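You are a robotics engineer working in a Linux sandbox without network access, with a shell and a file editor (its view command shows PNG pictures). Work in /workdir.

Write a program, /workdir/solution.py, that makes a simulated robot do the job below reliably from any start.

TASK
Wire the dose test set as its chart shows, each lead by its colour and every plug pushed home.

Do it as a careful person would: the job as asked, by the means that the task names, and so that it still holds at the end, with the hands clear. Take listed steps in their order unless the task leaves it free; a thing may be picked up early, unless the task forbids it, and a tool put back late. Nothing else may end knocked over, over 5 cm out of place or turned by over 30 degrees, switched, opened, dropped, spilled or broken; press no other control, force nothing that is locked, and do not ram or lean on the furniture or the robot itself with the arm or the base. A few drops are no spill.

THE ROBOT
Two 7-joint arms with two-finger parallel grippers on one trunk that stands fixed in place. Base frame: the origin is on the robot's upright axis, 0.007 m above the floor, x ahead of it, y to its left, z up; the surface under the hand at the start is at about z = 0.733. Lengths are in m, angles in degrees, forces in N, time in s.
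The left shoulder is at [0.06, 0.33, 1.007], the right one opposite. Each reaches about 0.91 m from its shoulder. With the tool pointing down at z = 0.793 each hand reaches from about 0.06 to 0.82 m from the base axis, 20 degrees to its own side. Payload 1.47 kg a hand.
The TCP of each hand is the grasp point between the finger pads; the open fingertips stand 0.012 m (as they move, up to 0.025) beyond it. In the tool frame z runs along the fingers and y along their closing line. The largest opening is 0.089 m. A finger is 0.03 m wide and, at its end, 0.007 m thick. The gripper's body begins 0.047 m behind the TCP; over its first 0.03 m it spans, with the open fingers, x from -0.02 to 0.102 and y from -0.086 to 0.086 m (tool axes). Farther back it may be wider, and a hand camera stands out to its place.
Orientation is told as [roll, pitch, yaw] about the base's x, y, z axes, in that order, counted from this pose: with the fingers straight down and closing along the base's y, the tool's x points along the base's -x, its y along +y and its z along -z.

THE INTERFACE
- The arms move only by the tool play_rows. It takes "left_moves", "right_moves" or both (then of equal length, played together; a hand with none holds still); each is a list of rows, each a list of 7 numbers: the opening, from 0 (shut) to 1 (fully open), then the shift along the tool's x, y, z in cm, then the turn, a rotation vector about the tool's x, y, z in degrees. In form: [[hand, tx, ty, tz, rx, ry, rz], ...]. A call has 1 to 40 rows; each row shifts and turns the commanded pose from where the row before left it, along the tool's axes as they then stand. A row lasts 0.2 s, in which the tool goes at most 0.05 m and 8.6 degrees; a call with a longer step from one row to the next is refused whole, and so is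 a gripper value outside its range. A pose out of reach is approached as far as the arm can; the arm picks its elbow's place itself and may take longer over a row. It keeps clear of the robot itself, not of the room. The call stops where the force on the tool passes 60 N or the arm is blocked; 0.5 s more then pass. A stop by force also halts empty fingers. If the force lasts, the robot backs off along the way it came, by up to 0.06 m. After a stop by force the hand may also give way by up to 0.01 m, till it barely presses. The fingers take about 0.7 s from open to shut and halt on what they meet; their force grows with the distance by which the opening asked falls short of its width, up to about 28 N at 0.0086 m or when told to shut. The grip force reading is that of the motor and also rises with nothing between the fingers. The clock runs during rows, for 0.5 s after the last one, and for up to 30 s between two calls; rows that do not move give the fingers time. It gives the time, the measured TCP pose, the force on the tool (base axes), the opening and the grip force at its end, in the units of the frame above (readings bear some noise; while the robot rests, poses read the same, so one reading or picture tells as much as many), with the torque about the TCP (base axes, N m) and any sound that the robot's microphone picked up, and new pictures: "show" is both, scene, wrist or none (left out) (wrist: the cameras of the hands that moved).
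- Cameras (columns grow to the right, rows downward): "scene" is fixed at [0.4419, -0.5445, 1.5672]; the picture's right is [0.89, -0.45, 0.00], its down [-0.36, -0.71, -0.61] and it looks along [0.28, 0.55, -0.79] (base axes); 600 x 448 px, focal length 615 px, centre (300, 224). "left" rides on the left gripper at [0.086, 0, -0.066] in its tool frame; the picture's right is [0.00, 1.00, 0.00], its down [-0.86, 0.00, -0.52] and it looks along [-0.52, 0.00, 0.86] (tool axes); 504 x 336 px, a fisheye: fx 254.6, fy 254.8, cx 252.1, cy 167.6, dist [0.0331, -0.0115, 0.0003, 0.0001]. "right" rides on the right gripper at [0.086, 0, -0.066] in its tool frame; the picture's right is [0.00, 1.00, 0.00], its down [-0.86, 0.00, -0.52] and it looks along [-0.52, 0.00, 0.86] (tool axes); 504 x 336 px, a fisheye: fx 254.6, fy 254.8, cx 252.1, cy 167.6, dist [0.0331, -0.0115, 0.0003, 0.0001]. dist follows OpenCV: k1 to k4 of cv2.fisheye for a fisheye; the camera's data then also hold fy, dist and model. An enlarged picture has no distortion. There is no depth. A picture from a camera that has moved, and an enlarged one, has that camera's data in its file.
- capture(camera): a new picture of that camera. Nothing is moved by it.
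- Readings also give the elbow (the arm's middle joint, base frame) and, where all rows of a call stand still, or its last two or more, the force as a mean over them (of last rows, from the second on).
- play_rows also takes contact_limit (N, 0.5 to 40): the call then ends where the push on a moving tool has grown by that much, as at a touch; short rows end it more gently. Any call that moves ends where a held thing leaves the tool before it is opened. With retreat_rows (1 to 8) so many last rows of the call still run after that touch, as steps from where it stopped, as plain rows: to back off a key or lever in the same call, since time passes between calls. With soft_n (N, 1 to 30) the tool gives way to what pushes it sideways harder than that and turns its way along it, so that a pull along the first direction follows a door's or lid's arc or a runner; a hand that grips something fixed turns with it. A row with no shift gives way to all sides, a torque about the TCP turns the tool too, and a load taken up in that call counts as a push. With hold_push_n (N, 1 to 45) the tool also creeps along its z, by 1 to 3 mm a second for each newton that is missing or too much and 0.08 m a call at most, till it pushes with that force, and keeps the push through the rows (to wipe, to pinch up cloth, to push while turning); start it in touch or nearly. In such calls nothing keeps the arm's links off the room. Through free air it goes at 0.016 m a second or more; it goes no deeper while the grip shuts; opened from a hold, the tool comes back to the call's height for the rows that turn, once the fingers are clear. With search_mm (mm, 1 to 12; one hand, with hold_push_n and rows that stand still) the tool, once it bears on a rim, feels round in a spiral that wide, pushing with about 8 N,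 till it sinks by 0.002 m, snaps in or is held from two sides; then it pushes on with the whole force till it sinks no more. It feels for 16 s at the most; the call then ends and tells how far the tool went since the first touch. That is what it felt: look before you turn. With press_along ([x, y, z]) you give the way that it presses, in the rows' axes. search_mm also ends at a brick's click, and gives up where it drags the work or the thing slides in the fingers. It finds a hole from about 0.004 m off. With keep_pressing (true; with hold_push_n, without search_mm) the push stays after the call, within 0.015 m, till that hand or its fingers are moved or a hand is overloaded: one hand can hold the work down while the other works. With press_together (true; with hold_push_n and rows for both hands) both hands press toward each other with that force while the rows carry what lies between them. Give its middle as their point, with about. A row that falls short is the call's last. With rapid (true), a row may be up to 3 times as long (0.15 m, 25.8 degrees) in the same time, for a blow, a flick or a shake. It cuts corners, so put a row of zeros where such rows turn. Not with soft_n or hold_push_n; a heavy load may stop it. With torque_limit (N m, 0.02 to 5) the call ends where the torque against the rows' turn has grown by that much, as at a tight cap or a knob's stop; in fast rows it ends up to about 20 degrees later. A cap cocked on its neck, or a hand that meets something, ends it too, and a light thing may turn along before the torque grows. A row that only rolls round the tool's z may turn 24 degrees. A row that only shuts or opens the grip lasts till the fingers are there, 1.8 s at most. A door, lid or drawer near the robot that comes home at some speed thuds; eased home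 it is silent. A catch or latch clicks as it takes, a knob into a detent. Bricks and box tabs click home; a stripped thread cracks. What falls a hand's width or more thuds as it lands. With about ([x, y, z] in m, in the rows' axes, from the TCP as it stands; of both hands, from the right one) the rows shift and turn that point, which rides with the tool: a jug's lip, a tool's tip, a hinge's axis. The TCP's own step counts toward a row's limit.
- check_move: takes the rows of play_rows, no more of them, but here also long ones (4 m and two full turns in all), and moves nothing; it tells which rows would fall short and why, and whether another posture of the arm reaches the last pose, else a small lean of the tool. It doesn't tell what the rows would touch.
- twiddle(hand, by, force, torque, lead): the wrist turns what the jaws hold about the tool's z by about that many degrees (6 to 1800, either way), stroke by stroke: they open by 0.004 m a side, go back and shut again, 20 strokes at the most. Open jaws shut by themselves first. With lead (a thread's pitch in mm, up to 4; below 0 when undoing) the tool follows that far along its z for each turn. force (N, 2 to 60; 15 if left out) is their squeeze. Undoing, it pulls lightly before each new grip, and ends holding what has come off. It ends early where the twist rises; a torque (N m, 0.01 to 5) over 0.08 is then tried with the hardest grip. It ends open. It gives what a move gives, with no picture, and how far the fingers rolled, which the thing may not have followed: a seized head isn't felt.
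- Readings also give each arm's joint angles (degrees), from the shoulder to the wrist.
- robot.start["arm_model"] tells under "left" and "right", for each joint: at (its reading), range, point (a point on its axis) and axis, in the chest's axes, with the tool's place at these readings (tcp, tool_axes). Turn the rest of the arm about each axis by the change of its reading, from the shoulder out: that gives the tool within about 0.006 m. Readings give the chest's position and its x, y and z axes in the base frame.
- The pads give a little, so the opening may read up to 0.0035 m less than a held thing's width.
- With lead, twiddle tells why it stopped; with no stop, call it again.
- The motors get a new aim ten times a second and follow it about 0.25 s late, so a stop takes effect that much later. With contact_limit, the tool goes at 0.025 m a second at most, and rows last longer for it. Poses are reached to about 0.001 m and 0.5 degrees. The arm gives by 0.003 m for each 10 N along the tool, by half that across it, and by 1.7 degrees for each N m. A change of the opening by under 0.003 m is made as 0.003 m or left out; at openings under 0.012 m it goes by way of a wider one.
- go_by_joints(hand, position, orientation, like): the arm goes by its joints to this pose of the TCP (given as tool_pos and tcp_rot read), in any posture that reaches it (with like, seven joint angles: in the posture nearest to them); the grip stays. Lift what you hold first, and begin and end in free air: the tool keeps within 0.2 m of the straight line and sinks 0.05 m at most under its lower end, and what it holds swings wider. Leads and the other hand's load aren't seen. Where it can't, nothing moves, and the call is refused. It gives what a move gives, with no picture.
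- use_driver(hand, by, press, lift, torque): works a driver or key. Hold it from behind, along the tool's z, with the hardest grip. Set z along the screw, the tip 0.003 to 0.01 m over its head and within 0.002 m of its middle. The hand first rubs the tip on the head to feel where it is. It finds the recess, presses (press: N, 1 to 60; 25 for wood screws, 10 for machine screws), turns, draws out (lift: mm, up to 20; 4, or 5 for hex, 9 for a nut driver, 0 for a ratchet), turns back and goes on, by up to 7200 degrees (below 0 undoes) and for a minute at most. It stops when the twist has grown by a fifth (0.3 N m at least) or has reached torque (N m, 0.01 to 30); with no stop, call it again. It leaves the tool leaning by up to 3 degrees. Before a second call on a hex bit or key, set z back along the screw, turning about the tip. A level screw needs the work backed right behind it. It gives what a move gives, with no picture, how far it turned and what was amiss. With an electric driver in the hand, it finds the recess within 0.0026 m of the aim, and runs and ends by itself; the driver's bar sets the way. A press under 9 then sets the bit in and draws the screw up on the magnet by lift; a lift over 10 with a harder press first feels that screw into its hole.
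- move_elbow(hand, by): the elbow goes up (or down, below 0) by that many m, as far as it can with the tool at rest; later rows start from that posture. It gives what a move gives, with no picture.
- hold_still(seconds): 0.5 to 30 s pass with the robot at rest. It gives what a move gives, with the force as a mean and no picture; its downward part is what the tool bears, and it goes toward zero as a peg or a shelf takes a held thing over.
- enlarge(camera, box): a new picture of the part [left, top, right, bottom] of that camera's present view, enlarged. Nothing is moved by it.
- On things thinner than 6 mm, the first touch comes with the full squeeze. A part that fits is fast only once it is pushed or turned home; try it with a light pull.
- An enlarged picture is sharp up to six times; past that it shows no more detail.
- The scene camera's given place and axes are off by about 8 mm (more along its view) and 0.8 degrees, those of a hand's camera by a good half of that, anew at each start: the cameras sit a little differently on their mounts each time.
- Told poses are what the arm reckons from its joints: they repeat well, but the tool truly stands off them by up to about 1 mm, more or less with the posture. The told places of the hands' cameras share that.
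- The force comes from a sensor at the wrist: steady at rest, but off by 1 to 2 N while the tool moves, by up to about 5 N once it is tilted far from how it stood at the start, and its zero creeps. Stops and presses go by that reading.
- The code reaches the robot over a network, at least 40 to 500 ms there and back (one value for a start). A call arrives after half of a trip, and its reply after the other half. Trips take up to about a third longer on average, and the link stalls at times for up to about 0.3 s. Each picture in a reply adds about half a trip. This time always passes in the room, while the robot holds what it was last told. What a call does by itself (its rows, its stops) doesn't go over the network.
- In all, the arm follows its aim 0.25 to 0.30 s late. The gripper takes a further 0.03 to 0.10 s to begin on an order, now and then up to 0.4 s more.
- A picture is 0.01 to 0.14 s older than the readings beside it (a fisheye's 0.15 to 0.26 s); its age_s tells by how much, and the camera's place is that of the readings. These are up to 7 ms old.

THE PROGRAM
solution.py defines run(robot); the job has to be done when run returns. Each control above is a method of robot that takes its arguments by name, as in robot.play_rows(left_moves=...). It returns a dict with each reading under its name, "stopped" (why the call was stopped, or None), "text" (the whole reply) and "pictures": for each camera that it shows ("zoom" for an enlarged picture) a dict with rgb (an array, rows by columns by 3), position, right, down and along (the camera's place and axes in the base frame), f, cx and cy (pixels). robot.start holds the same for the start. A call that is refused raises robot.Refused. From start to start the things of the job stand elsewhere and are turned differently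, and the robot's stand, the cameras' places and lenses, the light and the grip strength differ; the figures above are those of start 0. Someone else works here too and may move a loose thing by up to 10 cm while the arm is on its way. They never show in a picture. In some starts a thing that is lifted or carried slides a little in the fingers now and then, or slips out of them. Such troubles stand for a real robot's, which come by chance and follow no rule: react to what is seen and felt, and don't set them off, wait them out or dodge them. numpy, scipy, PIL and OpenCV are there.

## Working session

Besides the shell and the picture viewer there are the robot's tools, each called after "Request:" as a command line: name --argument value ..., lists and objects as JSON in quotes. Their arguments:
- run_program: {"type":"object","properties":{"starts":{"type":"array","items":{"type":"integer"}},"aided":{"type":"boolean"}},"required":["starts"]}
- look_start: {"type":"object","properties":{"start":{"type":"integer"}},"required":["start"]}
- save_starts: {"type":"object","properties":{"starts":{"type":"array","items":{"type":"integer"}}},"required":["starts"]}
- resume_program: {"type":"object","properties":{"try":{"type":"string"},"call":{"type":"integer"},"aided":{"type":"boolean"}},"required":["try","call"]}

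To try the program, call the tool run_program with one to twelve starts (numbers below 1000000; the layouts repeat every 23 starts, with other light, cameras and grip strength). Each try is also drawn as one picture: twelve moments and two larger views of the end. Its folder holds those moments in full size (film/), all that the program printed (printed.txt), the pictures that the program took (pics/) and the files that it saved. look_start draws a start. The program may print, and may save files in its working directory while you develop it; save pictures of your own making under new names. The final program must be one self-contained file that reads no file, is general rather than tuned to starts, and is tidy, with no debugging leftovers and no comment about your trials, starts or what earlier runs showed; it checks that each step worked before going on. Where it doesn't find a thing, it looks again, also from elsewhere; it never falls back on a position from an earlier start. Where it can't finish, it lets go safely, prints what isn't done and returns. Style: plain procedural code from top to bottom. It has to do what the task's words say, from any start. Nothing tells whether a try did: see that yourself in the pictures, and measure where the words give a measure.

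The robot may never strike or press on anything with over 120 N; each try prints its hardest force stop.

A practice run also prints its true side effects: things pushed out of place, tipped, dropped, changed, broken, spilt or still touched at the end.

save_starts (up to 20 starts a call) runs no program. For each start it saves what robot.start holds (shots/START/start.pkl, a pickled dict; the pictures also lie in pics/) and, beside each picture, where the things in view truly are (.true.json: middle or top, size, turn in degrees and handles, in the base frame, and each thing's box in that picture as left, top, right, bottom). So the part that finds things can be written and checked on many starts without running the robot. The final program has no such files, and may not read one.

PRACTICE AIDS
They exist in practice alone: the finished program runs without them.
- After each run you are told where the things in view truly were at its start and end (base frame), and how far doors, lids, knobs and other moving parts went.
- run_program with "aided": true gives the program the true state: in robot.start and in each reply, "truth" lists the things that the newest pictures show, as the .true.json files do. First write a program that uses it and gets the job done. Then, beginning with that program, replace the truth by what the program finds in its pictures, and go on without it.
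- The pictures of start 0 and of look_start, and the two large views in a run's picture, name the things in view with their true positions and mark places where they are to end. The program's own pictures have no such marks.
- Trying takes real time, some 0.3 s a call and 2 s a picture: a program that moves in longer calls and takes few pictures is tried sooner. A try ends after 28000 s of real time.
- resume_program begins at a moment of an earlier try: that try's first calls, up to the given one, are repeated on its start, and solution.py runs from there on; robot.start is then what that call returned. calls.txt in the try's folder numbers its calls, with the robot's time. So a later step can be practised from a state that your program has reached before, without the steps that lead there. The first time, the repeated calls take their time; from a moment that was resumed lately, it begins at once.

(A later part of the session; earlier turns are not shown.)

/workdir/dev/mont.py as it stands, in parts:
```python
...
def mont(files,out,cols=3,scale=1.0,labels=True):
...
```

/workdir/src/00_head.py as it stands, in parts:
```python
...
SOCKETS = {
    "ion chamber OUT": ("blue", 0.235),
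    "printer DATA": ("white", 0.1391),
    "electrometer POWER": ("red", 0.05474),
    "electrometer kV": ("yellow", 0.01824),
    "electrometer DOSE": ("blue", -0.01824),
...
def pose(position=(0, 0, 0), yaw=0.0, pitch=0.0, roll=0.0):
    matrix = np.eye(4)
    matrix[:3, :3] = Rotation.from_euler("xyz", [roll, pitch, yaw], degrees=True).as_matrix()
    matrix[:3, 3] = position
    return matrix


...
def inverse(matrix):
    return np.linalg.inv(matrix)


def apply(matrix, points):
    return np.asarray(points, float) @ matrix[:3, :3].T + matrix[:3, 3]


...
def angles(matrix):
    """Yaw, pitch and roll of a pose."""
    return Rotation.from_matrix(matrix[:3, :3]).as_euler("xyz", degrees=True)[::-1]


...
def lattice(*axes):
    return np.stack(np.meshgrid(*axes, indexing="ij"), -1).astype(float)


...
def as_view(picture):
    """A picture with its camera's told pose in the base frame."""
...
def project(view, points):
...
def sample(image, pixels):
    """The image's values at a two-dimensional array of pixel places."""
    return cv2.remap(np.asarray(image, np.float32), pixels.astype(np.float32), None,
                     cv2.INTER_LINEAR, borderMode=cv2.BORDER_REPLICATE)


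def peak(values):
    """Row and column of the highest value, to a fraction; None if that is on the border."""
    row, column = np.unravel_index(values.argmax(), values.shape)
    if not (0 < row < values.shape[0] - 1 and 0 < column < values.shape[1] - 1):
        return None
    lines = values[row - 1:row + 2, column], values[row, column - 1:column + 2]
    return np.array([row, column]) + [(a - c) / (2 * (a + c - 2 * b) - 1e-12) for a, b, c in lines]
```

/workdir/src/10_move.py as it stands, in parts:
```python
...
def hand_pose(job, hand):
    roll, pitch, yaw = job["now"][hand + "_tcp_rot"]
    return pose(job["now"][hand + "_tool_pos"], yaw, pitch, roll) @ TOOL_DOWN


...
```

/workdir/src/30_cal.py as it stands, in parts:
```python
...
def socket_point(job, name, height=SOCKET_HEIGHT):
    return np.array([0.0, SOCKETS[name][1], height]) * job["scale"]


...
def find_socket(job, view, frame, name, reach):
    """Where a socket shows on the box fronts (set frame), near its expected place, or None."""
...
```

```bash
cd /workdir && cat src/30_cal.py dev/collect.py dev/debug_tail.py dev/mont.py
```

```text
def locate_set(job, pictures):
    """Find the set roughly, if need be looking again from other places."""
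    for spot in ([0.42, 0.15, 1.12], [0.34, 0.3, 1.1], [0.5, 0.25, 1.1], None):
        found = search_set([as_view(picture) for picture in pictures.values()])
        if found is not None:
            job["set"] = {hand: found for hand in HANDS}
            return True
        if spot is not None:
            paths = {hand: [tool_pose(np.multiply(spot, [1, side, 1]))] for hand, side in HANDS.items()}
            move_hands(job, paths, show="both")
            pictures = job["now"]["pictures"]
    return False


# ---------------------------------------------------------------- sockets and calibration

def socket_point(job, name, height=SOCKET_HEIGHT):
    return np.array([0.0, SOCKETS[name][1], height]) * job["scale"]


def front_patch(view, frame, middle, half_width, half_height, pitch):
    """Brightness on the plane of the box fronts: rows go along z, columns along y."""
    rows, columns = [np.arange(-round(h / pitch), round(h / pitch) + 1) for h in (half_height, half_width)]
    points = middle + pitch * lattice(rows, columns, [0])[:, :, 0, ::-1]
    pixels = project(view, apply(frame, points))
    return np.log(sample(view["rgb"], pixels).mean(2) + 10), in_picture(view, pixels).all()


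def patch_point(middle, shape, place, pitch):
    row, column = (np.asarray(place) - (np.array(shape) - 1) / 2) * pitch
    return middle + [0, column, row]


def hole_contrasts(patch, colour, pitch):
    """How much darker a hole of this kind is, at each place, than its rim and than the panel."""
    up, across = np.abs(np.moveaxis(pitch * lattice(np.arange(-24, 25), np.arange(-36, 37)), -1, 0))
    size = HOLE[colour]
    outside = np.hypot(up, across) - size[0] if len(size) == 1 else np.maximum(across - size[0], up - size[1])

    def band(inner, outer):
        mask = np.clip(0.5 + (outer - outside) / pitch, 0, 1) - np.clip(0.5 + (inner - outside) / pitch, 0, 1)
        return cv2.filter2D(patch, -1, (mask / mask.sum()).astype(np.float32))

    hole = band(-0.0016, 0)
    return band(0, 0.0008) - hole, band(0.0013, 0.0025) - hole


def find_socket(job, view, frame, name, reach):
    """Where a socket shows on the box fronts (set frame), near its expected place, or None."""
    pitch, middle = 0.00025, socket_point(job, name)
    if not in_picture(view, project(view, apply(frame, middle)), 25):
        return None
    patch, _ = front_patch(view, frame, middle, reach + 0.01, reach + 0.01, pitch)
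    rim, panel = [c[40:-40, 40:-40] for c in hole_contrasts(patch, SOCKETS[name][0], pitch / job["scale"])]
    rim = np.where(ndimage.maximum_filter(panel, 5) > 0.06, rim, 0)
    place = peak(rim)
    if place is None or rim.max() < 0.2:
        return None
    return patch_point(middle, rim.shape, place, pitch)


def align_to_electrometer(job, view):
    """Shift the rough set frame onto the electrometer's row of four sockets."""
    hand, pitch, middle = view["hand"], 0.0003, np.array([0, 0, SOCKET_HEIGHT])
    patch, _ = front_patch(view, job["set"][hand], middle, 0.11, 0.05, pitch)
    holes = [(np.sqrt(np.clip(np.minimum(*hole_contrasts(patch, colour, pitch)), 0, 0.5)), along / pitch)
             for name, (colour, along) in SOCKETS.items() if name.startswith("electrometer")]
    best = (0.0, None, None)
    for scale in np.arange(0.8, 1.2, 0.008):
        for slope in np.arange(-0.08, 0.081, 0.008):
            each = [np.roll(hole, (-round(along * slope), -round(along * scale)), (0, 1))[:, 220:-220]
                    for hole, along in holes]
            row = (np.mean(each, 0) + np.min(each, 0)) / 2
            if row.max() > best[0]:
                place = np.unravel_index(row.argmax(), row.shape)
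                best = (row.max(), scale, patch_point(middle, row.shape, place, pitch))
    score, scale, found = best
    if score < 0.3:
        return None
    return job["set"][hand] @ pose(found - scale * middle), scale


def fit_set_and_camera(job, hand, sightings):
    """Fit the set's pose and scale and the camera's offset on its mount; gives the error in pixels."""
    rough = job["set"][hand]
    spread = np.array([0.005] * 3 + [0.5] * 3 + [0.03] * 3 + [5.0, 0.05])

    def unpack(x):
        x = x * spread
        return pose(x[:3], *x[3:6]), rough @ pose(x[6:9], x[9]), 1 + x[10]

    def misses(x):
        skew, frame, scale = unpack(x)
        return np.concatenate([
            project(dict(view, camera=view["told"] @ skew), apply(frame, scale * point)) - pixel
            for view, point, pixel in sightings])

    fit = least_squares(lambda x: np.r_[misses(x), 0.5 * x], np.zeros(11), loss="soft_l1")
    job["skew"][hand], job["set"][hand], job["scale"] = unpack(fit.x)
    return np.median(np.abs(misses(fit.x)))


def calibrate(job, hand):
    """See the sockets from several sides, and keep the look of their labels."""
    side, views, sightings = HANDS[hand], [], []
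    for along, distance, lean, yaw in ((0, 0.25, 30, 0), (0.02, 0.19, 20, -25), (0.08, 0.2, 45, 10),
                                       (0.185, 0.19, 25, 0), (0.17, 0.2, 10, 45)):
        target = np.array([0, side * along, 0.048])
        stance = tool_pose([0, 0, 0], side * yaw, lean)
        stance = job["set"][hand] @ shifted(stance, target - apply(stance @ job["mount"][hand], [0, 0, distance]))
        move_hands(job, {hand: [stance], OTHER[hand]: [rest_pose(job, OTHER[hand])]})
        view = look(job, hand, apply(job["set"][hand], target + lattice([0], [-0.1, 0.1], [-0.03, 0.03])))
        if not views:
            aligned = align_to_electrometer(job, view)
            if aligned is None:
                return False
            job["set"][hand], job["scale"] = aligned
        frame, near = job["set"][hand], [n for n in SOCKETS if abs(SOCKETS[n][1] - target[1]) < 0.09]
        for name in near:
            found = find_socket(job, view, frame, name, 0.009)
            if found is not None:
                nominal = socket_point(job, name) / job["scale"]
                sightings.append((view, nominal, project(view, apply(frame, found))))
        if len(sightings) < 3:
            return False
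        views.append((view, near))
        error = fit_set_and_camera(job, hand, sightings)
    job["labels"][hand] = {}
    for view, near in views:
        view = dict(view, camera=view["told"] @ job["skew"][hand])
        for name in near:
            middle = socket_point(job, name, LABEL_HEIGHT)
            label, whole = front_patch(view, job["set"][hand], middle, 0.02, 0.008, 0.0005)
            if whole:
                job["labels"][hand].setdefault(name, label)
    return len(sightings) >= 11 and error < 1.0


def track_set(job, view, reach=0.014):
    """The set's pose as the labels over the sockets show it in this view, or None."""
    frame, pitch, pairs = job["set"][view["hand"]], 0.0005, []

    def strokes(patch):
        return cv2.GaussianBlur(patch, (0, 0), 1.2) - cv2.GaussianBlur(patch, (0, 0), 6, sigmaY=1.2)

    for name, label in job["labels"][view["hand"]].items():
        middle = socket_point(job, name, LABEL_HEIGHT)
        if not front_patch(view, frame, middle, 0.02, 0.008, 0.004)[1]:
            continue
        patch, _ = front_patch(view, frame, middle, 0.02 + reach, 0.008 + reach, pitch)
        match = cv2.matchTemplate(strokes(patch), strokes(label), cv2.TM_CCOEFF_NORMED)
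        place = peak(match)
        if place is not None and match.max() > 0.6:
            pairs.append((middle, project(view, apply(frame, patch_point(middle, match.shape, place, pitch)))))
    if not pairs:
        return None
    points, pixels = [np.array(part) for part in zip(*pairs)]

    def moved(x):
        return frame @ pose([0.005 * x[0], 0.005 * x[1], 0], x[2])

    def misses(x):
        return (project(view, apply(moved(x), points)) - pixels).ravel()

    fit = least_squares(lambda x: np.r_[misses(x), 0.3 * x], np.zeros(3), loss="soft_l1")
    return moved(fit.x) if np.median(np.abs(misses(fit.x))) < 1.5 else None


def run(robot):
    job = {"robot": robot, "now": robot.start, "scale": 1.0, "labels": {}}
    job["aim"] = {hand: hand_pose(job, hand) for hand in HANDS}
    job["grip"] = {hand: 1.0 for hand in HANDS}
    job["lens"] = {hand: as_view(robot.start["pictures"][hand]) for hand in HANDS}
    job["mount"] = {hand: inverse(job["aim"][hand]) @ job["lens"][hand]["told"] for hand in HANDS}
    job["skew"] = {hand: np.eye(4) for hand in HANDS}
    locate_set(job, robot.start["pictures"])
    for hand in HANDS:
        ok = calibrate(job, hand)
        print(hand, ok, job["set"][hand][:3, 3] * 1000, angles(job["set"][hand])[:1], round(job["scale"], 4), job["skew"][hand][:3, 3] * 1000, angles(job["skew"][hand]), len(job["labels"][hand]))
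    move_hands(job, {hand: [survey_pose(job, hand)] for hand in HANDS})
    for hand, side in HANDS.items():
        view = look(job, hand, apply(job["set"][hand], lattice([-0.3, 0.07], [-0.04 * side, 0.35 * side], [0])))
        f = track_set(job, view)
        print(None if f is None else ((inverse(job["set"][hand]) @ f)[:3, 3] * 1000, angles(inverse(job["set"][hand]) @ f)[:1]))
        dbg("survey", view=view, job=job)


# ---- development wrapper
import pickle as _pickle, time as _time, traceback as _tb
_run = run
class _Spy:
    def __init__(self, robot):
        self._r = robot; self.start = robot.start; self.Refused = robot.Refused; self.log = [("start", {}, robot.start)]
    def __getattr__(self, name):
        def call(**kw):
            r = getattr(self._r, name)(**kw)
            self.log.append((name, kw, r))
            return r
        return call
def run(robot):
    global SPY
    SPY = spy = _Spy(robot); t = _time.time(); c = _time.process_time()
    np.set_printoptions(precision=2, suppress=True, linewidth=200)
    try:
        _run(spy)
    finally:
        _pickle.dump((spy.log, DBG), open("log.pkl", "wb"))
        open("debug.txt", "w").write("\n".join(TXT) + "\nreal %.0f cpu %.0f\n" % (_time.time() - t, _time.process_time() - c))
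DBG, TXT = [], []
def dbg(*a, **data):
    n = len(SPY.log) - 1
    TXT.append("[%d] " % n + " ".join(str(round(x, 3)) if isinstance(x, (float, np.floating)) else str(x) for x in a))
    if data:
        DBG.append((n, a[0], _pickle.loads(_pickle.dumps({k: ({q: w for q, w in v.items() if q not in ("robot", "lens", "now")} if k == "job" else v) for k, v in data.items()}))))
import sys,cv2,numpy as np
def mont(files,out,cols=3,scale=1.0,labels=True):
    ims=[cv2.imread(f) if isinstance(f,str) else f for f in files]
    ims=[cv2.resize(i,None,fx=scale,fy=scale,interpolation=cv2.INTER_CUBIC if scale>1 else cv2.INTER_AREA) for i in ims]
    h=max(i.shape[0] for i in ims);w=max(i.shape[1] for i in ims)
    rows=(len(ims)+cols-1)//cols
    M=np.zeros((rows*h,cols*w,3),np.uint8)
    for k,i in enumerate(ims):
        r,c=divmod(k,cols);M[r*h:r*h+i.shape[0],c*w:c*w+i.shape[1]]=i
        if labels and isinstance(files[k],str): cv2.putText(M,files[k][-28:],(c*w+3,r*h+12),0,0.4,(255,0,255),1)
    cv2.imwrite(out,M)
if __name__=='__main__':
    mont(sys.argv[4:],sys.argv[1],int(sys.argv[2]),float(sys.argv[3]))
```

```bash
cd /workdir && tail -n 2 runs/007_start*/debug.txt | head -40; cat runs/007_start0/printed.txt; cat runs/007_start0/calls.txt | head -40; ls runs/007_start0; python3 -c "
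import json
d=json.load(open('shots/0/pics/000_scene.true.json')) if __import__('os').path.exists('shots/0/pics/000_scene.true.json') else None
print(json.dumps(d)[:3500])"; ls shots/0 shots/0/pics
```

```text
==> runs/007_start0/debug.txt <==
[23] survey
real 33 cpu 3

==> runs/007_start1/debug.txt <==
[23] survey
real 35 cpu 3

==> runs/007_start10/debug.txt <==
[23] survey
real 32 cpu 3

==> runs/007_start11/debug.txt <==
[23] survey
real 35 cpu 3

==> runs/007_start2/debug.txt <==
[23] survey
real 32 cpu 3

==> runs/007_start3/debug.txt <==
[23] survey
real 35 cpu 3

==> runs/007_start4/debug.txt <==
[23] survey
real 41 cpu 3

==> runs/007_start5/debug.txt <==
[23] survey
real 32 cpu 3

==> runs/007_start6/debug.txt <==
[23] survey
real 38 cpu 3

==> runs/007_start7/debug.txt <==
[23] survey
real 33 cpu 3

left True [684.31  15.57 741.09] [5.54] 1.0421 [ 0.15  3.65 -3.67] [-0.05  0.19  0.02] 6
right True [684.59  15.28 742.31] [5.61] 1.0445 [-1.57  4.51 -7.42] [-0.21  0.22 -0.55] 6
(array([-0.13, -1.2 ,  0.  ]), array([0.07]))
(array([ 0.5 , -0.64,  0.  ]), array([-0.16]))
1 3.7 s play_rows
2 4.0 s enlarge
3 6.5 s play_rows
4 6.8 s enlarge
5 9.1 s play_rows
6 9.4 s enlarge
7 11.3 s play_rows
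8 11.6 s enlarge
9 14.0 s play_rows
10 14.2 s enlarge
11 17.6 s play_rows
12 17.9 s enlarge
13 20.6 s play_rows
14 20.9 s enlarge
15 23.3 s play_rows
16 23.5 s enlarge
17 25.6 s play_rows
18 25.8 s enlarge
19 28.2 s play_rows
20 28.5 s enlarge
21 31.2 s play_rows
22 31.5 s enlarge
23 31.9 s enlarge
calls.txt
debug.txt
film
film.png
log.pkl
pics
printed.txt
solution.py
{"time_s": 0.0, "things": [{"name": "blue test lead", "centre": [0.61, -0.001, 0.745], "corners": [[0.575, 0.162, 0.749], [0.556, 0.149, 0.747], [0.64, -0.186, 0.748], [0.64, -0.186, 0.748]], "top_z": 0.749, "box": [181, 190, 316, 332]}, {"name": "blue plug", "centre": [0.603, 0.179, 0.748], "size": [0.014, 0.014, 0.07], "yaw": -58.0, "tilt": 89, "foot_top_z": [0.74, 0.757], "box": [188, 165, 214, 191]}, {"name": "blue plug", "centre": [0.644, -0.219, 0.748], "size": [0.014, 0.014, 0.07], "yaw": -174.0, "tilt": 90, "foot_top_z": [0.741, 0.755], "box": [313, 331, 343, 369]}, {"name": "red test lead", "centre": [0.575, 0.005, 0.744], "corners": [[0.555, 0.201, 0.748], [0.555, 0.201, 0.748], [0.594, -0.19, 0.748], [0.594, -0.19, 0.748]], "top_z": 0.748, "box": [171, 179, 289, 347]}, {"name": "red plug", "centre": [0.553, 0.223, 0.748], "size": [0.014, 0.014, 0.049], "yaw": 6.0, "tilt": 90, "foot_top_z": [0.741, 0.755], "box": [160, 162, 174, 180]}, {"name": "red plug", "centre": [0.596, -0.213, 0.748], "size": [0.014, 0.014, 0.049], "yaw": -174.0, "tilt": 90, "foot_top_z": [0.741, 0.755], "box": [287, 346, 307, 375]}, {"name": "white test lead", "centre": [0.523, 0.014, 0.744], "corners": [[0.502, 0.2, 0.747], [0.502, 0.2, 0.747], [0.554, -0.165, 0.747], [0.554, -0.165, 0.747]], "top_z": 0.747, "box": [143, 190, 257, 345]}, {"name": "white plug", "centre": [0.505, 0.222, 0.747], "size": [0.018, 0.012, 0.049],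 "yaw": -9.0, "tilt": 90, "foot_top_z": [0.741, 0.753], "box": [135, 171, 148, 192]}, {"name": "white plug", "centre": [0.558, -0.187, 0.747], "size": [0.018, 0.012, 0.049], "yaw": -169.0, "tilt": 90, "foot_top_z": [0.741, 0.753], "box": [255, 344, 279, 372]}, {"name": "yellow test lead", "centre": [0.485, -0.004, 0.746], "corners": [[0.443, 0.147, 0.748], [0.428, 0.129, 0.745], [0.514, -0.173, 0.748], [0.514, -0.173, 0.748]], "top_z": 0.748, "box": [152, 246, 232, 363]}, {"name": "yellow plug", "centre": [0.459, 0.166, 0.748], "size": [0.014, 0.014, 0.054], "yaw": -40.0, "tilt": 90, "foot_top_z": [0.741, 0.756]}, {"name": "yellow plug", "centre": [0.533, -0.189, 0.748], "size": [0.014, 0.014, 0.054], "yaw": -131.0, "tilt": 90, "foot_top_z": [0.741, 0.756], "box": [232, 358, 269, 373]}, {"name": "dose test set", "centre": [0.609, 0.009, 0.782], "size": [0.578, 0.339, 0.098], "yaw": -84.0, "tilt": 0, "foot_top_z": [0.733, 0.831], "box": [131, 87, 436, 448]}]}
shots/0:
pics
start.pkl

shots/0/pics:
000_left.json
000_left.png
000_left.true.json
000_right.json
000_right.png
000_right.true.json
000_scene.json
000_scene.png
000_scene.true.json
```

```bash
cd /workdir && cat > dev/show_survey.py <<'E'
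import pickle,sys,cv2
sys.path.insert(0,'dev')
from mont import mont
ims=[]
for s in (0,1,5):
    log,D=pickle.load(open(f'runs/007_start{s}/log.pkl','rb'))
    for n,t,d in D:
        ims.append(d['view']['rgb'][:,:,::-1].copy())
mont(ims,'view/survey.png',2,1.0)
E
python3 dev/show_survey.py
```

```text
(no output)
```

View /workdir/view/survey.png

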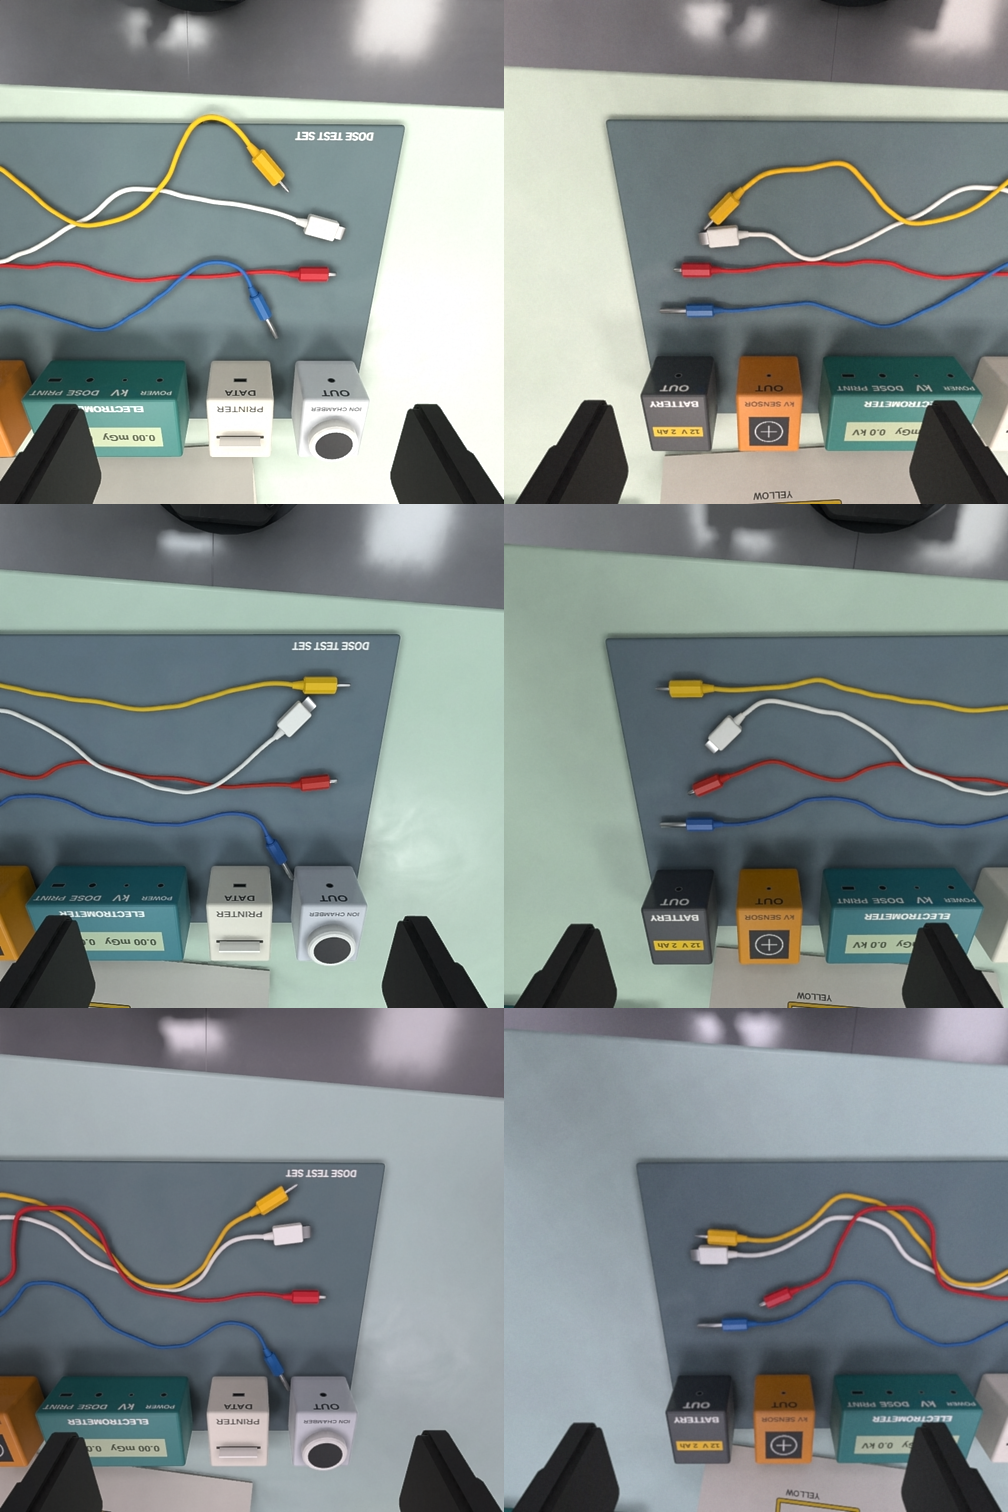

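```bash
cd /workdir && cat src/00_head.py src/10_move.py src/20_find.py src/30_cal.py > dev/lib.py && cat > dev/tips0.py <<'E'
import pickle,sys,cv2
sys.path.insert(0,'dev')
from mont import mont
from lib import *
ims=[]
for s in (0,1,5,6):
    log,D=pickle.load(open(f'runs/007_start{s}/log.pkl','rb'))
    for n,t,d in D:
        v=d['view']
        print(s,v['hand'],(inverse(v['tool'])@v['told'])[:3,3].round(4),v['f'],v['cx'],v['cy'],v['opening'], (inverse(v['tool'])@v['told'])[:3,2].round(3))
        # plane through the tips, square to camera
        pts=lattice(np.arange(0.002,0.045,0.0002),np.arange(-0.07,0.07,0.0002),[0.105])[:,:,0][...,[1,0,2]]
        p=sample(v['rgb'],project(v,apply(v['told'],pts)))
        ims.append((255*(p/255)**0.6).astype(np.uint8)[:,:,::-1].copy())
mont(ims,'view/tips.png',2,1.0)
E
python3 dev/tips0.py
```

```text
0 left [ 0.0866 -0.0012 -0.0663] 391.7 247.3 340.1 0.0888 [-0.517 -0.     0.856]
0 right [ 0.0859  0.0012 -0.0661] 391.7 261.6 340.5 0.0888 [-0.516 -0.001  0.856]
1 left [ 0.086  -0.0003 -0.0658] 388.1 247.3 337.5 0.0889 [-0.517 -0.001  0.856]
1 right [ 0.0857  0.0005 -0.0659] 391.7 259.3 340.3 0.0889 [-0.518 -0.001  0.855]
5 left [ 0.0867 -0.0008 -0.0657] 395.5 259.2 342.9 0.089 [-0.517  0.     0.856]
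5 right [ 0.0861  0.0007 -0.0662] 399.0 266.5 346.1 0.089 [-0.517 -0.001  0.856]
6 left [ 0.0864 -0.0006 -0.0658] 376.9 237.9 330.8 0.0888 [-0.516 -0.001  0.856]
6 right [ 0.086   0.0008 -0.0663] 391.5 266.4 340.9 0.0888 [-0.516  0.     0.856]
```

View /workdir/view/tips.png

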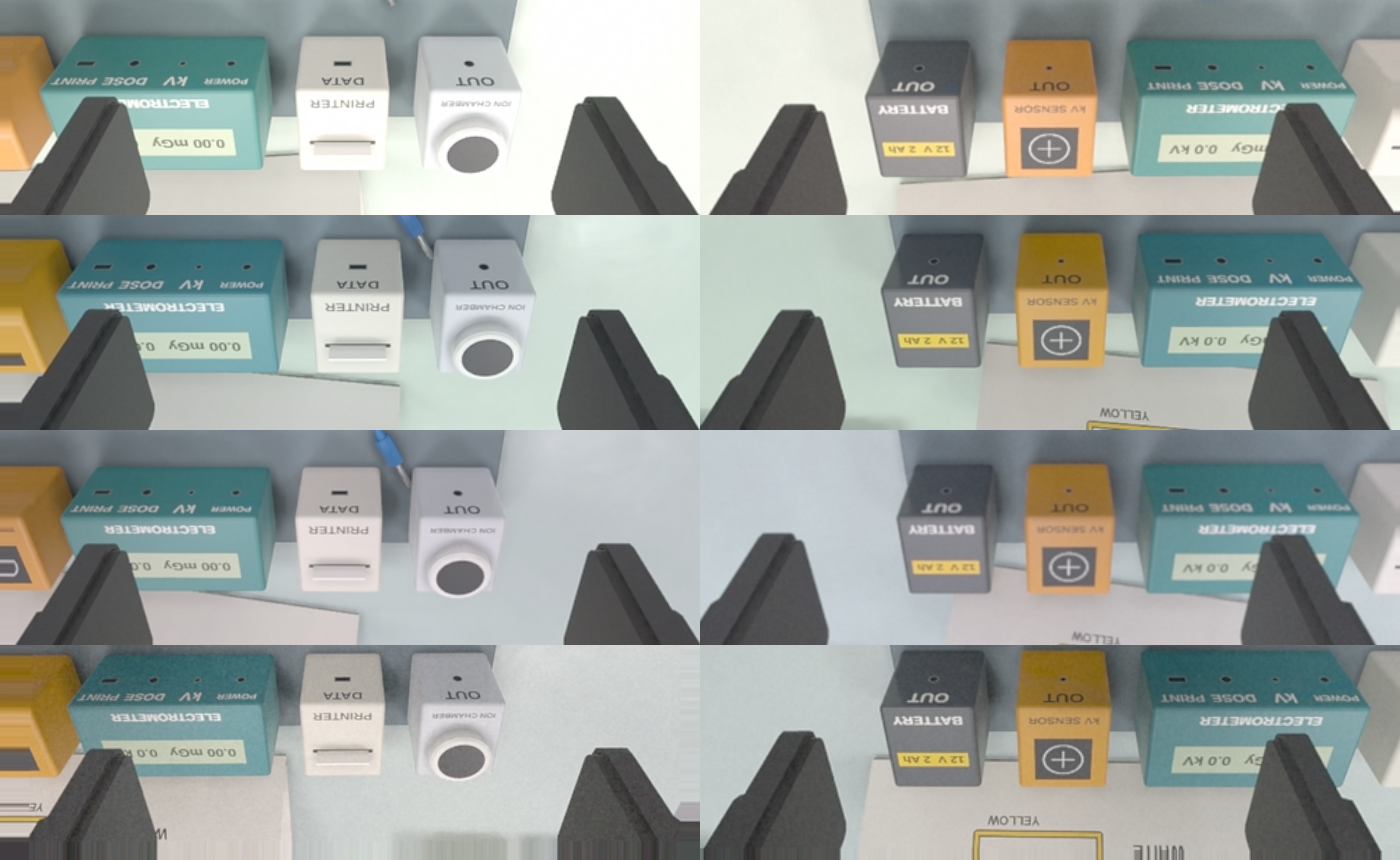

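```bash
cd /workdir && cat > dev/mountvar.py <<'E'
import pickle,sys
sys.path.insert(0,'dev')
from lib import *
np.set_printoptions(precision=2,suppress=True,linewidth=200)
for s in (0,5):
    log,D=pickle.load(open(f'runs/007_start{s}/log.pkl','rb'))
    now=None
    for name,kw,r in log:
        if name!='enlarge': now=r
        else:
            h=kw['camera']; v=as_view(r['pictures']['zoom']); T=hand_pose({'now':now},h)
            M=inverse(T)@v['told']
            print(s,h,M[:3,3]*1000,angles(M),[k for k in r if k not in('pictures','text','truth')][:4], now[h+'_tool_pos'],now[h+'_tcp_rot'])
print(r['text']); print({k:v for k,v in r['pictures']['zoom'].items() if k!='rgb'})
E
python3 dev/mountvar.py
```

```text
0 left [ 86.38  -0.55 -65.91] [ 90.07  -0.1  -31.18] ['stopped', '2.22 times; it has an f, cx and cy of its own'] [0.5572, -0.0005, 0.9008] [0.1, -30.1, 7.0]
0 left [ 85.78  -1.14 -66.16] [ 90.09   0.02 -31.22] ['stopped', '1.64 times; it has an f, cx and cy of its own'] [0.6312, 0.05, 0.8791] [-0.3, -20.3, -19.4]
0 left [ 86.4   -0.5  -65.74] [ 90.03   0.01 -31.16] ['stopped', '1.76 times; it has an f, cx and cy of its own'] [0.5936, 0.0742, 0.8494] [0.2, -45.1, 15.2]
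0 left [ 86.3   -0.89 -65.85] [ 90.1   -0.   -31.19] ['stopped', '1.60 times; it has an f, cx and cy of its own'] [0.6154, 0.1968, 0.8692] [-0.1, -24.9, 5.7]
0 left [ 86.57  -0.67 -66.03] [ 90.13  -0.07 -31.11] ['stopped', '2.26 times; it has an f, cx and cy of its own'] [0.6446, 0.159, 0.8886] [-0.1, -10.0, 50.8]
0 right [ 86.07   1.58 -65.98] [ 90.04  -0.   -31.2 ] ['stopped', '2.22 times; it has an f, cx and cy of its own'] [0.5564, -0.0024, 0.9011] [0.3, -29.9, 6.8]
0 right [ 86.56   0.73 -66.26] [ 90.04  -0.05 -31.19] ['stopped', '1.61 times; it has an f, cx and cy of its own'] [0.6397, -0.0274, 0.8758] [0.0, -19.7, 30.2]
0 right [ 85.83   0.75 -66.2 ] [ 90.11  -0.1  -31.15] ['stopped', '1.78 times; it has an f, cx and cy of its own'] [0.6054, -0.0591, 0.8449] [-0.2, -44.9, -4.6]
0 right [ 85.95   0.   -67.14] [ 90.07  -0.01 -31.26] ['stopped', '1.63 times; it has an f, cx and cy of its own'] [0.6485, -0.1748, 0.8712] [0.1, -24.8, 4.8]
0 right [ 86.1    0.52 -66.97] [ 90.07   0.07 -31.1 ] ['stopped', '2.22 times; it has an f, cx and cy of its own'] [0.6731, -0.1368, 0.8835] [-0.2, -10.0, -39.8]
0 left [ 86.62  -1.18 -66.25] [ 90.06   0.02 -31.16] ['stopped', '1.54 times; it has an f, cx and cy of its own'] [0.497, 0.1479, 1.0562] [0.2, 0.1, 5.9]
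0 right [ 85.9    1.23 -66.15] [ 90.09  -0.02 -31.08] ['stopped', '1.54 times; it has an f, cx and cy of its own'] [0.5262, -0.1513, 1.057] [0.2, -0.1, 5.6]
5 left [ 85.86  -1.34 -66.09] [ 90.04  -0.02 -31.18] ['stopped', '2.22 times; it has an f, cx and cy of its own'] [0.6127, 0.0774, 0.9018] [0.0, -30.0, 1.9]
5 left [ 86.38  -1.18 -65.68] [ 90.01  -0.01 -31.1 ] ['stopped', '1.64 times; it has an f, cx and cy of its own'] [0.6842, 0.1021, 0.8782] [-0.1, -20.1, -23.1]
5 left [ 85.91  -0.72 -65.7 ] [ 89.97   0.01 -31.18] ['stopped', '1.79 times; it has an f, cx and cy of its own'] [0.6287, 0.1375, 0.8571] [-0.1, -44.9, 11.9]
5 left [ 86.56  -0.69 -66.18] [ 90.01  -0.   -31.1 ] ['stopped', '1.58 times; it has an f, cx and cy of its own'] [0.6567, 0.2591, 0.8734] [-0.2, -25.0, 2.5]
5 left [ 86.41  -1.04 -66.01] [ 90.05   0.05 -31.07] ['stopped', '2.21 times; it has an f, cx and cy of its own'] [0.68, 0.2178, 0.8914] [0.2, -10.0, 47.1]
5 right [ 86.14   0.82 -66.47] [ 90.04  -0.03 -31.19] ['stopped', '2.22 times; it has an f, cx and cy of its own'] [0.6129, 0.0759, 0.9008] [0.2, -30.0, 1.8]
5 right [ 85.81   1.25 -66.16] [ 90.05  -0.02 -31.07] ['stopped', '1.61 times; it has an f, cx and cy of its own'] [0.689, 0.0265, 0.87] [-0.1, -19.9, 27.1]
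5 right [ 86.03   1.21 -66.37] [ 90.13  -0.08 -31.17] ['stopped', '1.79 times; it has an f, cx and cy of its own'] [0.6303, -0.0007, 0.8546] [-0.1, -45.0, -8.1]
5 right [ 86.07   0.72 -65.97] [ 90.02   0.03 -31.13] ['stopped', '1.70 times; it has an f, cx and cy of its own'] [0.6653, -0.1192, 0.8742] [-0.2, -24.9, 2.3]
5 right [ 85.84   0.97 -66.18] [ 89.99   0.01 -31.14] ['stopped', '2.48 times; it has an f, cx and cy of its own'] [0.6872, -0.0757, 0.893] [0.0, -10.1, -43.2]
5 left [ 86.75  -0.78 -65.7 ] [ 90.02   0.03 -31.15] ['stopped', '1.55 times; it has an f, cx and cy of its own'] [0.5345, 0.2146, 1.0652] [-0.1, -0.2, 2.0]
5 right [ 86.13   0.72 -66.25] [ 90.03  -0.02 -31.16] ['stopped', '1.57 times; it has an f, cx and cy of its own'] [0.5437, -0.0871, 1.0647] [0.1, 0.1, 1.6]
1.57 times; it has an f, cx and cy of its own
{'position': array([ 0.46, -0.09,  1.13]), 'right': array([-0.03,  1.  ,  0.  ]), 'down': array([0.86, 0.02, 0.52]), 'along': array([ 0.52,  0.02, -0.86]), 'f': 399.0, 'cx': 266.5, 'cy': 346.1, 'age_s': 0.175}
```

```bash
cd /workdir && cat > dev/cal1.py <<'E'
import pickle,sys,cv2
sys.path.insert(0,'dev')
from lib import *
np.set_printoptions(precision=2,suppress=True,linewidth=200)
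def find_tip(view, side):
    pitch=0.0002
    up,out=np.moveaxis(pitch*lattice(np.arange(-30,31),np.arange(-40,41)),-1,0)
    outside=np.max([-up,(out-0.003-0.55*up)*0.88,(-out-0.003-0.45*up)*0.91],0)
    def band(a,b):
        m=np.clip(0.5+(b-outside)/pitch,0,1)-np.clip(0.5+(a-outside)/pitch,0,1); return m/m.sum()
    k=(band(0,0.001)-band(-0.001,0)).astype(np.float32)
    pts=lattice(0.021+pitch*np.arange(-90,91),side*(0.05+pitch*np.arange(-100,101)),[0.105])[:,:,0][...,[1,0,2]]
    v=dict(view,camera=np.eye(4))
    patch=np.log(np.minimum(sample(view['rgb'],project(v,pts)).max(2),90)+10)
    r=cv2.filter2D(patch,-1,k)
    p=peak(r)
    if p is None: return None,0
    q=np.array([side*(0.05+pitch*(p[1]-100)),0.021+pitch*(p[0]-90),0.105])
    return project(v,q),r.max()
data={}
for s in range(12):
    log,D=pickle.load(open(f'runs/007_start{s}/log.pkl','rb'))
    job=D[0][2]['job']
    tr=[t for t in log[0][2]['truth'] if t['name']=='dose test set'][0]
    S=[];TP=[];k={'left':0,'right':0};M={'left':[],'right':[]}
    for name,kw,r in log:
        if name!='enlarge': now=r; continue
        h=kw['camera']; v=as_view(r['pictures']['zoom']); v['camera']=v['told']@job['skew'][h]; v['hand']=h
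        M[h].append(inverse(hand_pose({'now':now},h))@v['told'])
        k[h]+=1
        if k[h]==6:
            for side in (-1,1):
                px,sc=find_tip(v,side); TP.append(({q:w for q,w in v.items() if q!='rgb'},side,px))
        for n in SOCKETS:
            f=find_socket(job,v,job['set'][h],n,0.004 if k[h]<6 else 0.009)
            if f is not None: S.append(({q:w for q,w in v.items() if q!='rgb'},socket_point(job,n)/job['scale'],project(v,apply(job['set'][h],f)),k[h],n))
    data[s]=dict(S=S,TP=TP,job={q:job[q] for q in('set','skew','scale')},tr=tr,M={h:np.mean(M[h],0) for h in M})
    print(s,len(S),tr['centre'],tr['size'],tr['foot_top_z'],tr['yaw'])
pickle.dump(data,open('dev/cal1.pkl','wb'))
E
python3 dev/cal1.py
cat > dev/cal2.py <<'E'
import pickle,sys,cv2
sys.path.insert(0,'dev')
from lib import *
np.set_printoptions(precision=2,suppress=True,linewidth=200)
data=pickle.load(open('dev/cal1.pkl','rb'))
def fit(d,tip=None,useview=lambda k:True,wt=1.0):
    rough=d['job']['set']['left']
    spread=np.array(([0.005]*3+[0.5]*3)*2+[0.03]*3+[5,0.05])
    def un(x):
        x=x*spread
        return {'left':pose(x[:3],*x[3:6]),'right':pose(x[6:9],*x[9:12])},rough@pose(x[12:15],x[15]),1+x[16]
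    def mis(x):
        sk,fr,sc=un(x)
        r=[project(dict(v,camera=v['told']@sk[v['hand']]),apply(fr,sc*p))-px for v,p,px,k,n in d['S'] if useview(k)]
        if tip is not None:
            r+=[wt*(project(dict(v,camera=d['M'][v['hand']]@sk[v['hand']]),np.array(tip)*[1,side,1])-px) for v,side,px in d['TP']]
        return np.concatenate(r)
    f=least_squares(lambda x:np.r_[mis(x),0.3*x],np.zeros(17),loss='soft_l1',f_scale=0.5)
    return un(f.x),mis(f.x)
if __name__=='__main__':
  rays=[]
  for s,d in data.items():
    (sk,fr,sc),m=fit(d)
    ts=d['tr']['size'][0]/0.556; tz=d['tr']['foot_top_z'][0]+0.008*ts
    loc=apply(inverse(fr),d['tr']['centre'])/sc
    print(s,'z err %.1f'%((fr[2,3]-tz)*1000),'scale err %.2f%%'%((sc/ts-1)*100),loc[:2]*1000,'med %.2f max %.1f'%(np.median(abs(m)),abs(m).max()),sk['left'][:3,3]*1000,sk['right'][:3,3]*1000)
    for v,side,px in d['TP']:
        C=d['M'][v['hand']]@sk[v['hand']]; ray=C[:3,:3]@np.r_[(px-[v['cx'],v['cy']])/v['f'],1]
        p=C[:3,3]+ray*(0.012-C[2,3])/ray[2]
        rays.append((v['hand']=='left',side,*(p*1000)))
    print('    ',np.array(rays[-4:])[:,2:4].ravel())
  R=np.array(rays)
  for h in (1,0):
    for side in (-1,1):
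        q=R[(R[:,0]==h)&(R[:,1]==side)][:,2:4]; print(h,side,q.mean(0),q.std(0))
E
python3 dev/cal2.py
```

```text
0 45 [0.609, 0.009, 0.782] [0.578, 0.339, 0.098] [0.733, 0.831] -84.0
1 44 [0.586, -0.074, 0.788] [0.575, 0.337, 0.097] [0.739, 0.836] -87.0
2 45 [0.548, -0.046, 0.792] [0.536, 0.314, 0.091] [0.746, 0.837] -94.0
3 44 [0.608, -0.087, 0.794] [0.544, 0.319, 0.092] [0.748, 0.84] -90.0Traceback (most recent call last):
  File "/workdir/dev/cal1.py", line 24, in <module>
    tr=[t for t in log[0][2]['truth'] if t['name']=='dose test set'][0]
       ~~~~~~~~~~~~~~~~~~~~~~~~~~~~~~~~~~~~~~~~~~~~~~~~~~~~~~~~~~~~~^^^
IndexError: list index out of range
Traceback (most recent call last):
  File "/workdir/dev/cal2.py", line 5, in <module>
    data=pickle.load(open('dev/cal1.pkl','rb'))
                     ~~~~^^^^^^^^^^^^^^^^^^^^^
FileNotFoundError: [Errno 2] No such file or directory: 'dev/cal1.pkl'
```

```bash
cd /workdir && python3 - <<'E'
import pickle
for s in range(12):
    log,D=pickle.load(open(f'runs/007_start{s}/log.pkl','rb'))
    print(s,sorted({t['name'] for n,k,r in log for t in r.get('truth',[]) if 'plug' not in t['name'] and 'lead' not in t['name']}))
E
sed -i "s/tr=\[t for t in log\[0\]\[2\]\['truth'\] if t\['name'\]=='dose test set'\]\[0\]/tr=([t for _,_,r in log for t in r.get('truth',[]) if t['name']=='dose test set']+[None])[0]\n    if tr is None: continue/" dev/cal1.py && python3 dev/cal1.py && python3 dev/cal2.py
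```

```text
0 ['dose test set', 'wiring chart']
1 ['dose test set', 'wiring chart']
2 ['dose test set', 'wiring chart']
3 ['dose test set', 'wiring chart']
4 ['dose test set', 'wiring chart']
5 ['dose test set', 'wiring chart']
6 ['dose test set', 'wiring chart']
7 ['dose test set', 'wiring chart']
8 ['dose test set', 'wiring chart']
9 ['dose test set', 'wiring chart']
10 ['dose test set', 'wiring chart']
11 ['dose test set', 'wiring chart']
0 45 [0.609, 0.009, 0.782] [0.578, 0.339, 0.098] [0.733, 0.831] -84.0
1 44 [0.586, -0.074, 0.788] [0.575, 0.337, 0.097] [0.739, 0.836] -87.0
2 45 [0.548, -0.046, 0.792] [0.536, 0.314, 0.091] [0.746, 0.837] -94.0
3 44 [0.608, -0.087, 0.794] [0.544, 0.319, 0.092] [0.748, 0.84] -90.0
4 44 [0.61, -0.156, 0.786] [0.57, 0.334, 0.096] [0.738, 0.835] -90.0
5 44 [0.645, 0.068, 0.785] [0.537, 0.315, 0.091] [0.74, 0.831] -88.0
6 44 [0.612, 0.13, 0.782] [0.57, 0.334, 0.096] [0.734, 0.83] -86.0
7 41 [0.559, -0.059, 0.787] [0.542, 0.317, 0.092] [0.741, 0.833] -93.0
8 44 [0.553, 0.06, 0.781] [0.575, 0.337, 0.097] [0.733, 0.83] -88.0
9 43 [0.564, 0.05, 0.791] [0.566, 0.332, 0.096] [0.744, 0.839] -87.0
10 40 [0.55, 0.094, 0.782] [0.542, 0.318, 0.092] [0.736, 0.828] -82.0
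11 46 [0.64, 0.163, 0.781] [0.538, 0.316, 0.091] [0.735, 0.826] -85.0
0 z err 0.0 scale err 0.34% [-72.65   0.78] med 0.17 max 1.1 [-0.65  3.79 -3.94] [-1.61  3.39 -7.21]
     [ 14.06 -51.27  13.92  48.78  13.12 -49.26  13.44  51.01]
1 z err -0.1 scale err 0.02% [-71.81   0.29] med 0.20 max 1.4 [ 3.94  1.3  -3.66] [-0.84 -1.35 -5.72]
     [ 14.08 -50.14  13.92  49.56  14.65 -50.62  14.58  48.54]
2 z err 0.0 scale err 0.03% [-71.37   0.08] med 0.22 max 2.2 [ 2.18 -2.73  2.99] [-0.77  2.13 -2.69]
     [ 13.54 -50.92  13.39  50.72  14.11 -50.36  13.75  49.57]
3 z err -0.5 scale err 0.06% [-71.52  -0.36] med 0.26 max 2.7 [-0.87 -4.63  6.38] [-1.91 -2.29  5.47]
     [ 15.03 -48.27  15.03  51.47  15.38 -50.6   15.3   48.71]
4 z err -0.2 scale err 0.06% [-72.18   1.48] med 0.18 max 1.2 [-1.86 -1.33 -0.41] [-1.64 -4.35  4.37]
     [ 15.13 -49.9   15.11  48.53  14.64 -50.39  14.72  49.17]
5 z err 1.7 scale err 0.27% [-70.44   0.74] med 0.34 max 4.0 [ 2.94  2.92 -5.02] [  1.35   3.24 -12.21]
     [ 11.47 -51.05  11.83  52.19  10.95 -52.64  11.05  50.52]
6 z err -1.5 scale err -0.10% [-71.31   0.23] med 0.22 max 2.2 [-1.61 -5.58  8.61] [ -0.32  -2.49 -10.51]
     [ 16.18 -49.51  15.86  49.79  13.93 -50.69  12.77  48.36]
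7 z err 0.7 scale err -0.51% [-71.68   0.2 ] med 0.28 max 2.1 [2.04 0.66 3.57] [-3.53 -3.43  3.72]
     [ 12.64 -50.88  12.77  49.85  13.36 -48.99  13.57  50.58]
8 z err -0.8 scale err -0.09% [-71.07  -0.32] med 0.17 max 1.9 [ 3.28  0.13 -1.17] [ 1.41 -1.87  2.93]
     [ 14.36 -49.54  14.04  49.43  14.22 -49.44  14.11  50.63]
9 z err -0.4 scale err -0.10% [-71.69   0.26] med 0.11 max 0.8 [ 3.67 -1.81 -7.4 ] [ 3.21 -4.78  1.22]
     [ 14.35 -49.5   14.03  49.42  14.05 -50.15  14.09  49.4 ]
10 z err -1.8 scale err -0.20% [-71.15  -1.26] med 0.27 max 3.1 [-1.52  0.83 -6.37] [-5.   -3.99 -6.38]
     [ 16.48 -48.59  16.36  49.31  15.89 -49.3   15.73  47.91]
11 z err -0.4 scale err -0.06% [-71.49  -0.76] med 0.30 max 2.4 [-0.73  0.06 -2.35] [-0.66 -3.49  1.38]
     [ 13.65 -49.66  13.91  50.24  15.32 -47.92  15.14  50.67]
1 -1 [ 14.25 -49.94] [1.33 0.92]
1 1 [14.18 49.94] [1.21 1.02]
0 -1 [ 14.14 -50.03] [1.24 1.12]
0 1 [14.02 49.59] [1.21 1.02]
```

```bash
cd /workdir && cat > dev/cal3.py <<'E'
import sys
sys.path.insert(0,'dev')
from cal2 import *
def run(tip,show=False,**kw):
    out=[];c=0
    for s,d in data.items():
        (sk,fr,sc),m=fit(d,tip,**kw)
        ts=d['tr']['size'][0]/0.556; tz=d['tr']['foot_top_z'][0]+0.008*ts
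        loc=apply(inverse(fr),d['tr']['centre'])/sc
        out.append([(fr[2,3]-tz)*1000,(sc/ts-1)*100,*(loc[:2]*1000)]); c+=np.sum(np.sqrt(1+(m/0.5)**2)-1)
        if show: print(s,np.array(out[-1]),'med %.2f max %.1f'%(np.median(abs(m)),abs(m).max()),sk['left'][:3,3]*1000,sk['right'][:3,3]*1000,m[-8:])
    print(np.array(tip)*1000,'cost %.1f'%c,np.mean(out,0),np.std(out,0))
for z in (10,12,14):
    k=(z+66.1)/78.1
    run(np.array([86.2-(86.2-14.1)*k,49.9*k,z])/1000,wt=2)
run(np.array([14.1,49.9,12])/1000,True,wt=2)
run(np.array([14.1,49.9,12])/1000,wt=2,useview=lambda k:k<6)
run(np.array([14.1,49.9,12])/1000,wt=2,useview=lambda k:k in(1,3,5))
E
time python3 dev/cal3.py
```

```text
[15.95 48.62 10.  ] cost 651.0 [ -0.16  -0.07 -71.49   0.11] [0.43 0.23 0.52 0.56]
[14.1 49.9 12. ] cost 660.6 [ -0.18  -0.07 -71.49   0.11] [0.43 0.23 0.53 0.55]
[12.25 51.18 14.  ] cost 673.4 [ -0.2   -0.06 -71.48   0.12] [0.44 0.24 0.53 0.54]
0 [ -0.4    0.49 -72.42   0.84] med 0.40 max 3.8 [ 1.12  3.83 -4.08] [-2.87  2.66 -7.08] [ 3.77 -0.29  1.64  0.45 -0.67 -0.31 -0.72 -0.1 ]
1 [  0.12  -0.07 -71.9    0.01] med 0.30 max 1.5 [ 4.18  1.13 -3.72] [ 0.52 -1.01 -6.13] [-0.43 -0.03  0.1  -0.26  0.22 -0.16  0.49  0.51]
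2 [  0.02  -0.05 -71.5   -0.08] med 0.22 max 2.4 [ 2.39 -2.89  4.46] [-0.22  1.92 -2.59] [ 0.17  0.18 -0.27 -0.01 -0.02  0.23  0.18 -0.34]
3 [  0.64  -0.31 -71.72   0.15] med 0.61 max 2.2 [-2.85 -3.83  6.89] [-0.27 -1.2   5.68] [-1.63  0.63 -1.17 -0.54  1.54 -0.23  2.2   0.51]
4 [  0.22   0.12 -72.13   1.17] med 0.27 max 1.6 [-1.17 -0.58 -1.32] [-1.03 -3.91  4.33] [-0.11 -0.05  0.21  0.23  0.69 -0.35 -0.08  0.46]
5 [  0.29  -0.15 -70.34   0.53] med 0.42 max 4.3 [ 2.46  1.28 -3.27] [ 2.59  0.99 -9.96] [ 0.33  0.02 -4.29  0.52  0.59 -0.91  0.22  0.16]
6 [ -0.82  -0.26 -71.26  -0.18] med 0.55 max 4.0 [-1.74 -3.77  8.89] [  1.02  -3.66 -10.92] [ 0.11  2.38 -0.75  0.21 -0.   -0.16  3.96 -2.21]
7 [ -0.2   -0.4  -71.41   0.1 ] med 0.27 max 2.2 [ 2.7  -0.46  3.85] [-5.19 -3.89  3.22] [ 0.14 -0.53  0.23  0.13 -0.28  0.11 -0.08 -0.05]
8 [ -0.82  -0.01 -70.89  -0.09] med 0.28 max 1.7 [ 3.49  0.08 -1.83] [ 0.63 -1.7   3.19] [-0.29  0.2   0.79 -0.52 -0.03  0.38 -0.32 -0.28]
9 [ -0.44  -0.09 -71.52   0.16] med 0.18 max 1.5 [ 3.65 -1.83 -8.19] [ 3.69 -4.85  0.99] [-0.86  0.38  0.19 -0.53  0.08 -0.31  0.31  0.27]
10 [ -0.24  -0.23 -71.18  -1.14] med 0.30 max 4.2 [-2.25  2.71 -7.31] [-4.39 -3.12 -7.74] [-0.23  0.32 -0.07 -0.01  0.03 -0.68  4.19  0.2 ]
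11 [ -0.52   0.18 -71.57  -0.12] med 0.51 max 2.6 [-0.89 -0.43 -2.33] [-2.33 -2.7   0.66] [ 0.09 -0.54  0.26 -0.09 -0.4   2.6  -0.46 -0.1 ]
[14.1 49.9 12. ] cost 660.6 [ -0.18  -0.07 -71.49   0.11] [0.43 0.23 0.53 0.55]
[14.1 49.9 12. ] cost 449.4 [ -0.26  -0.06 -71.49   0.16] [0.37 0.24 0.56 0.61]
[14.1 49.9 12. ] cost 229.8 [ -0.28  -0.05 -71.66   0.14] [0.39 0.26 0.39 0.63]
real	0m17.383s
user	0m17.557s
sys	0m0.028s
```

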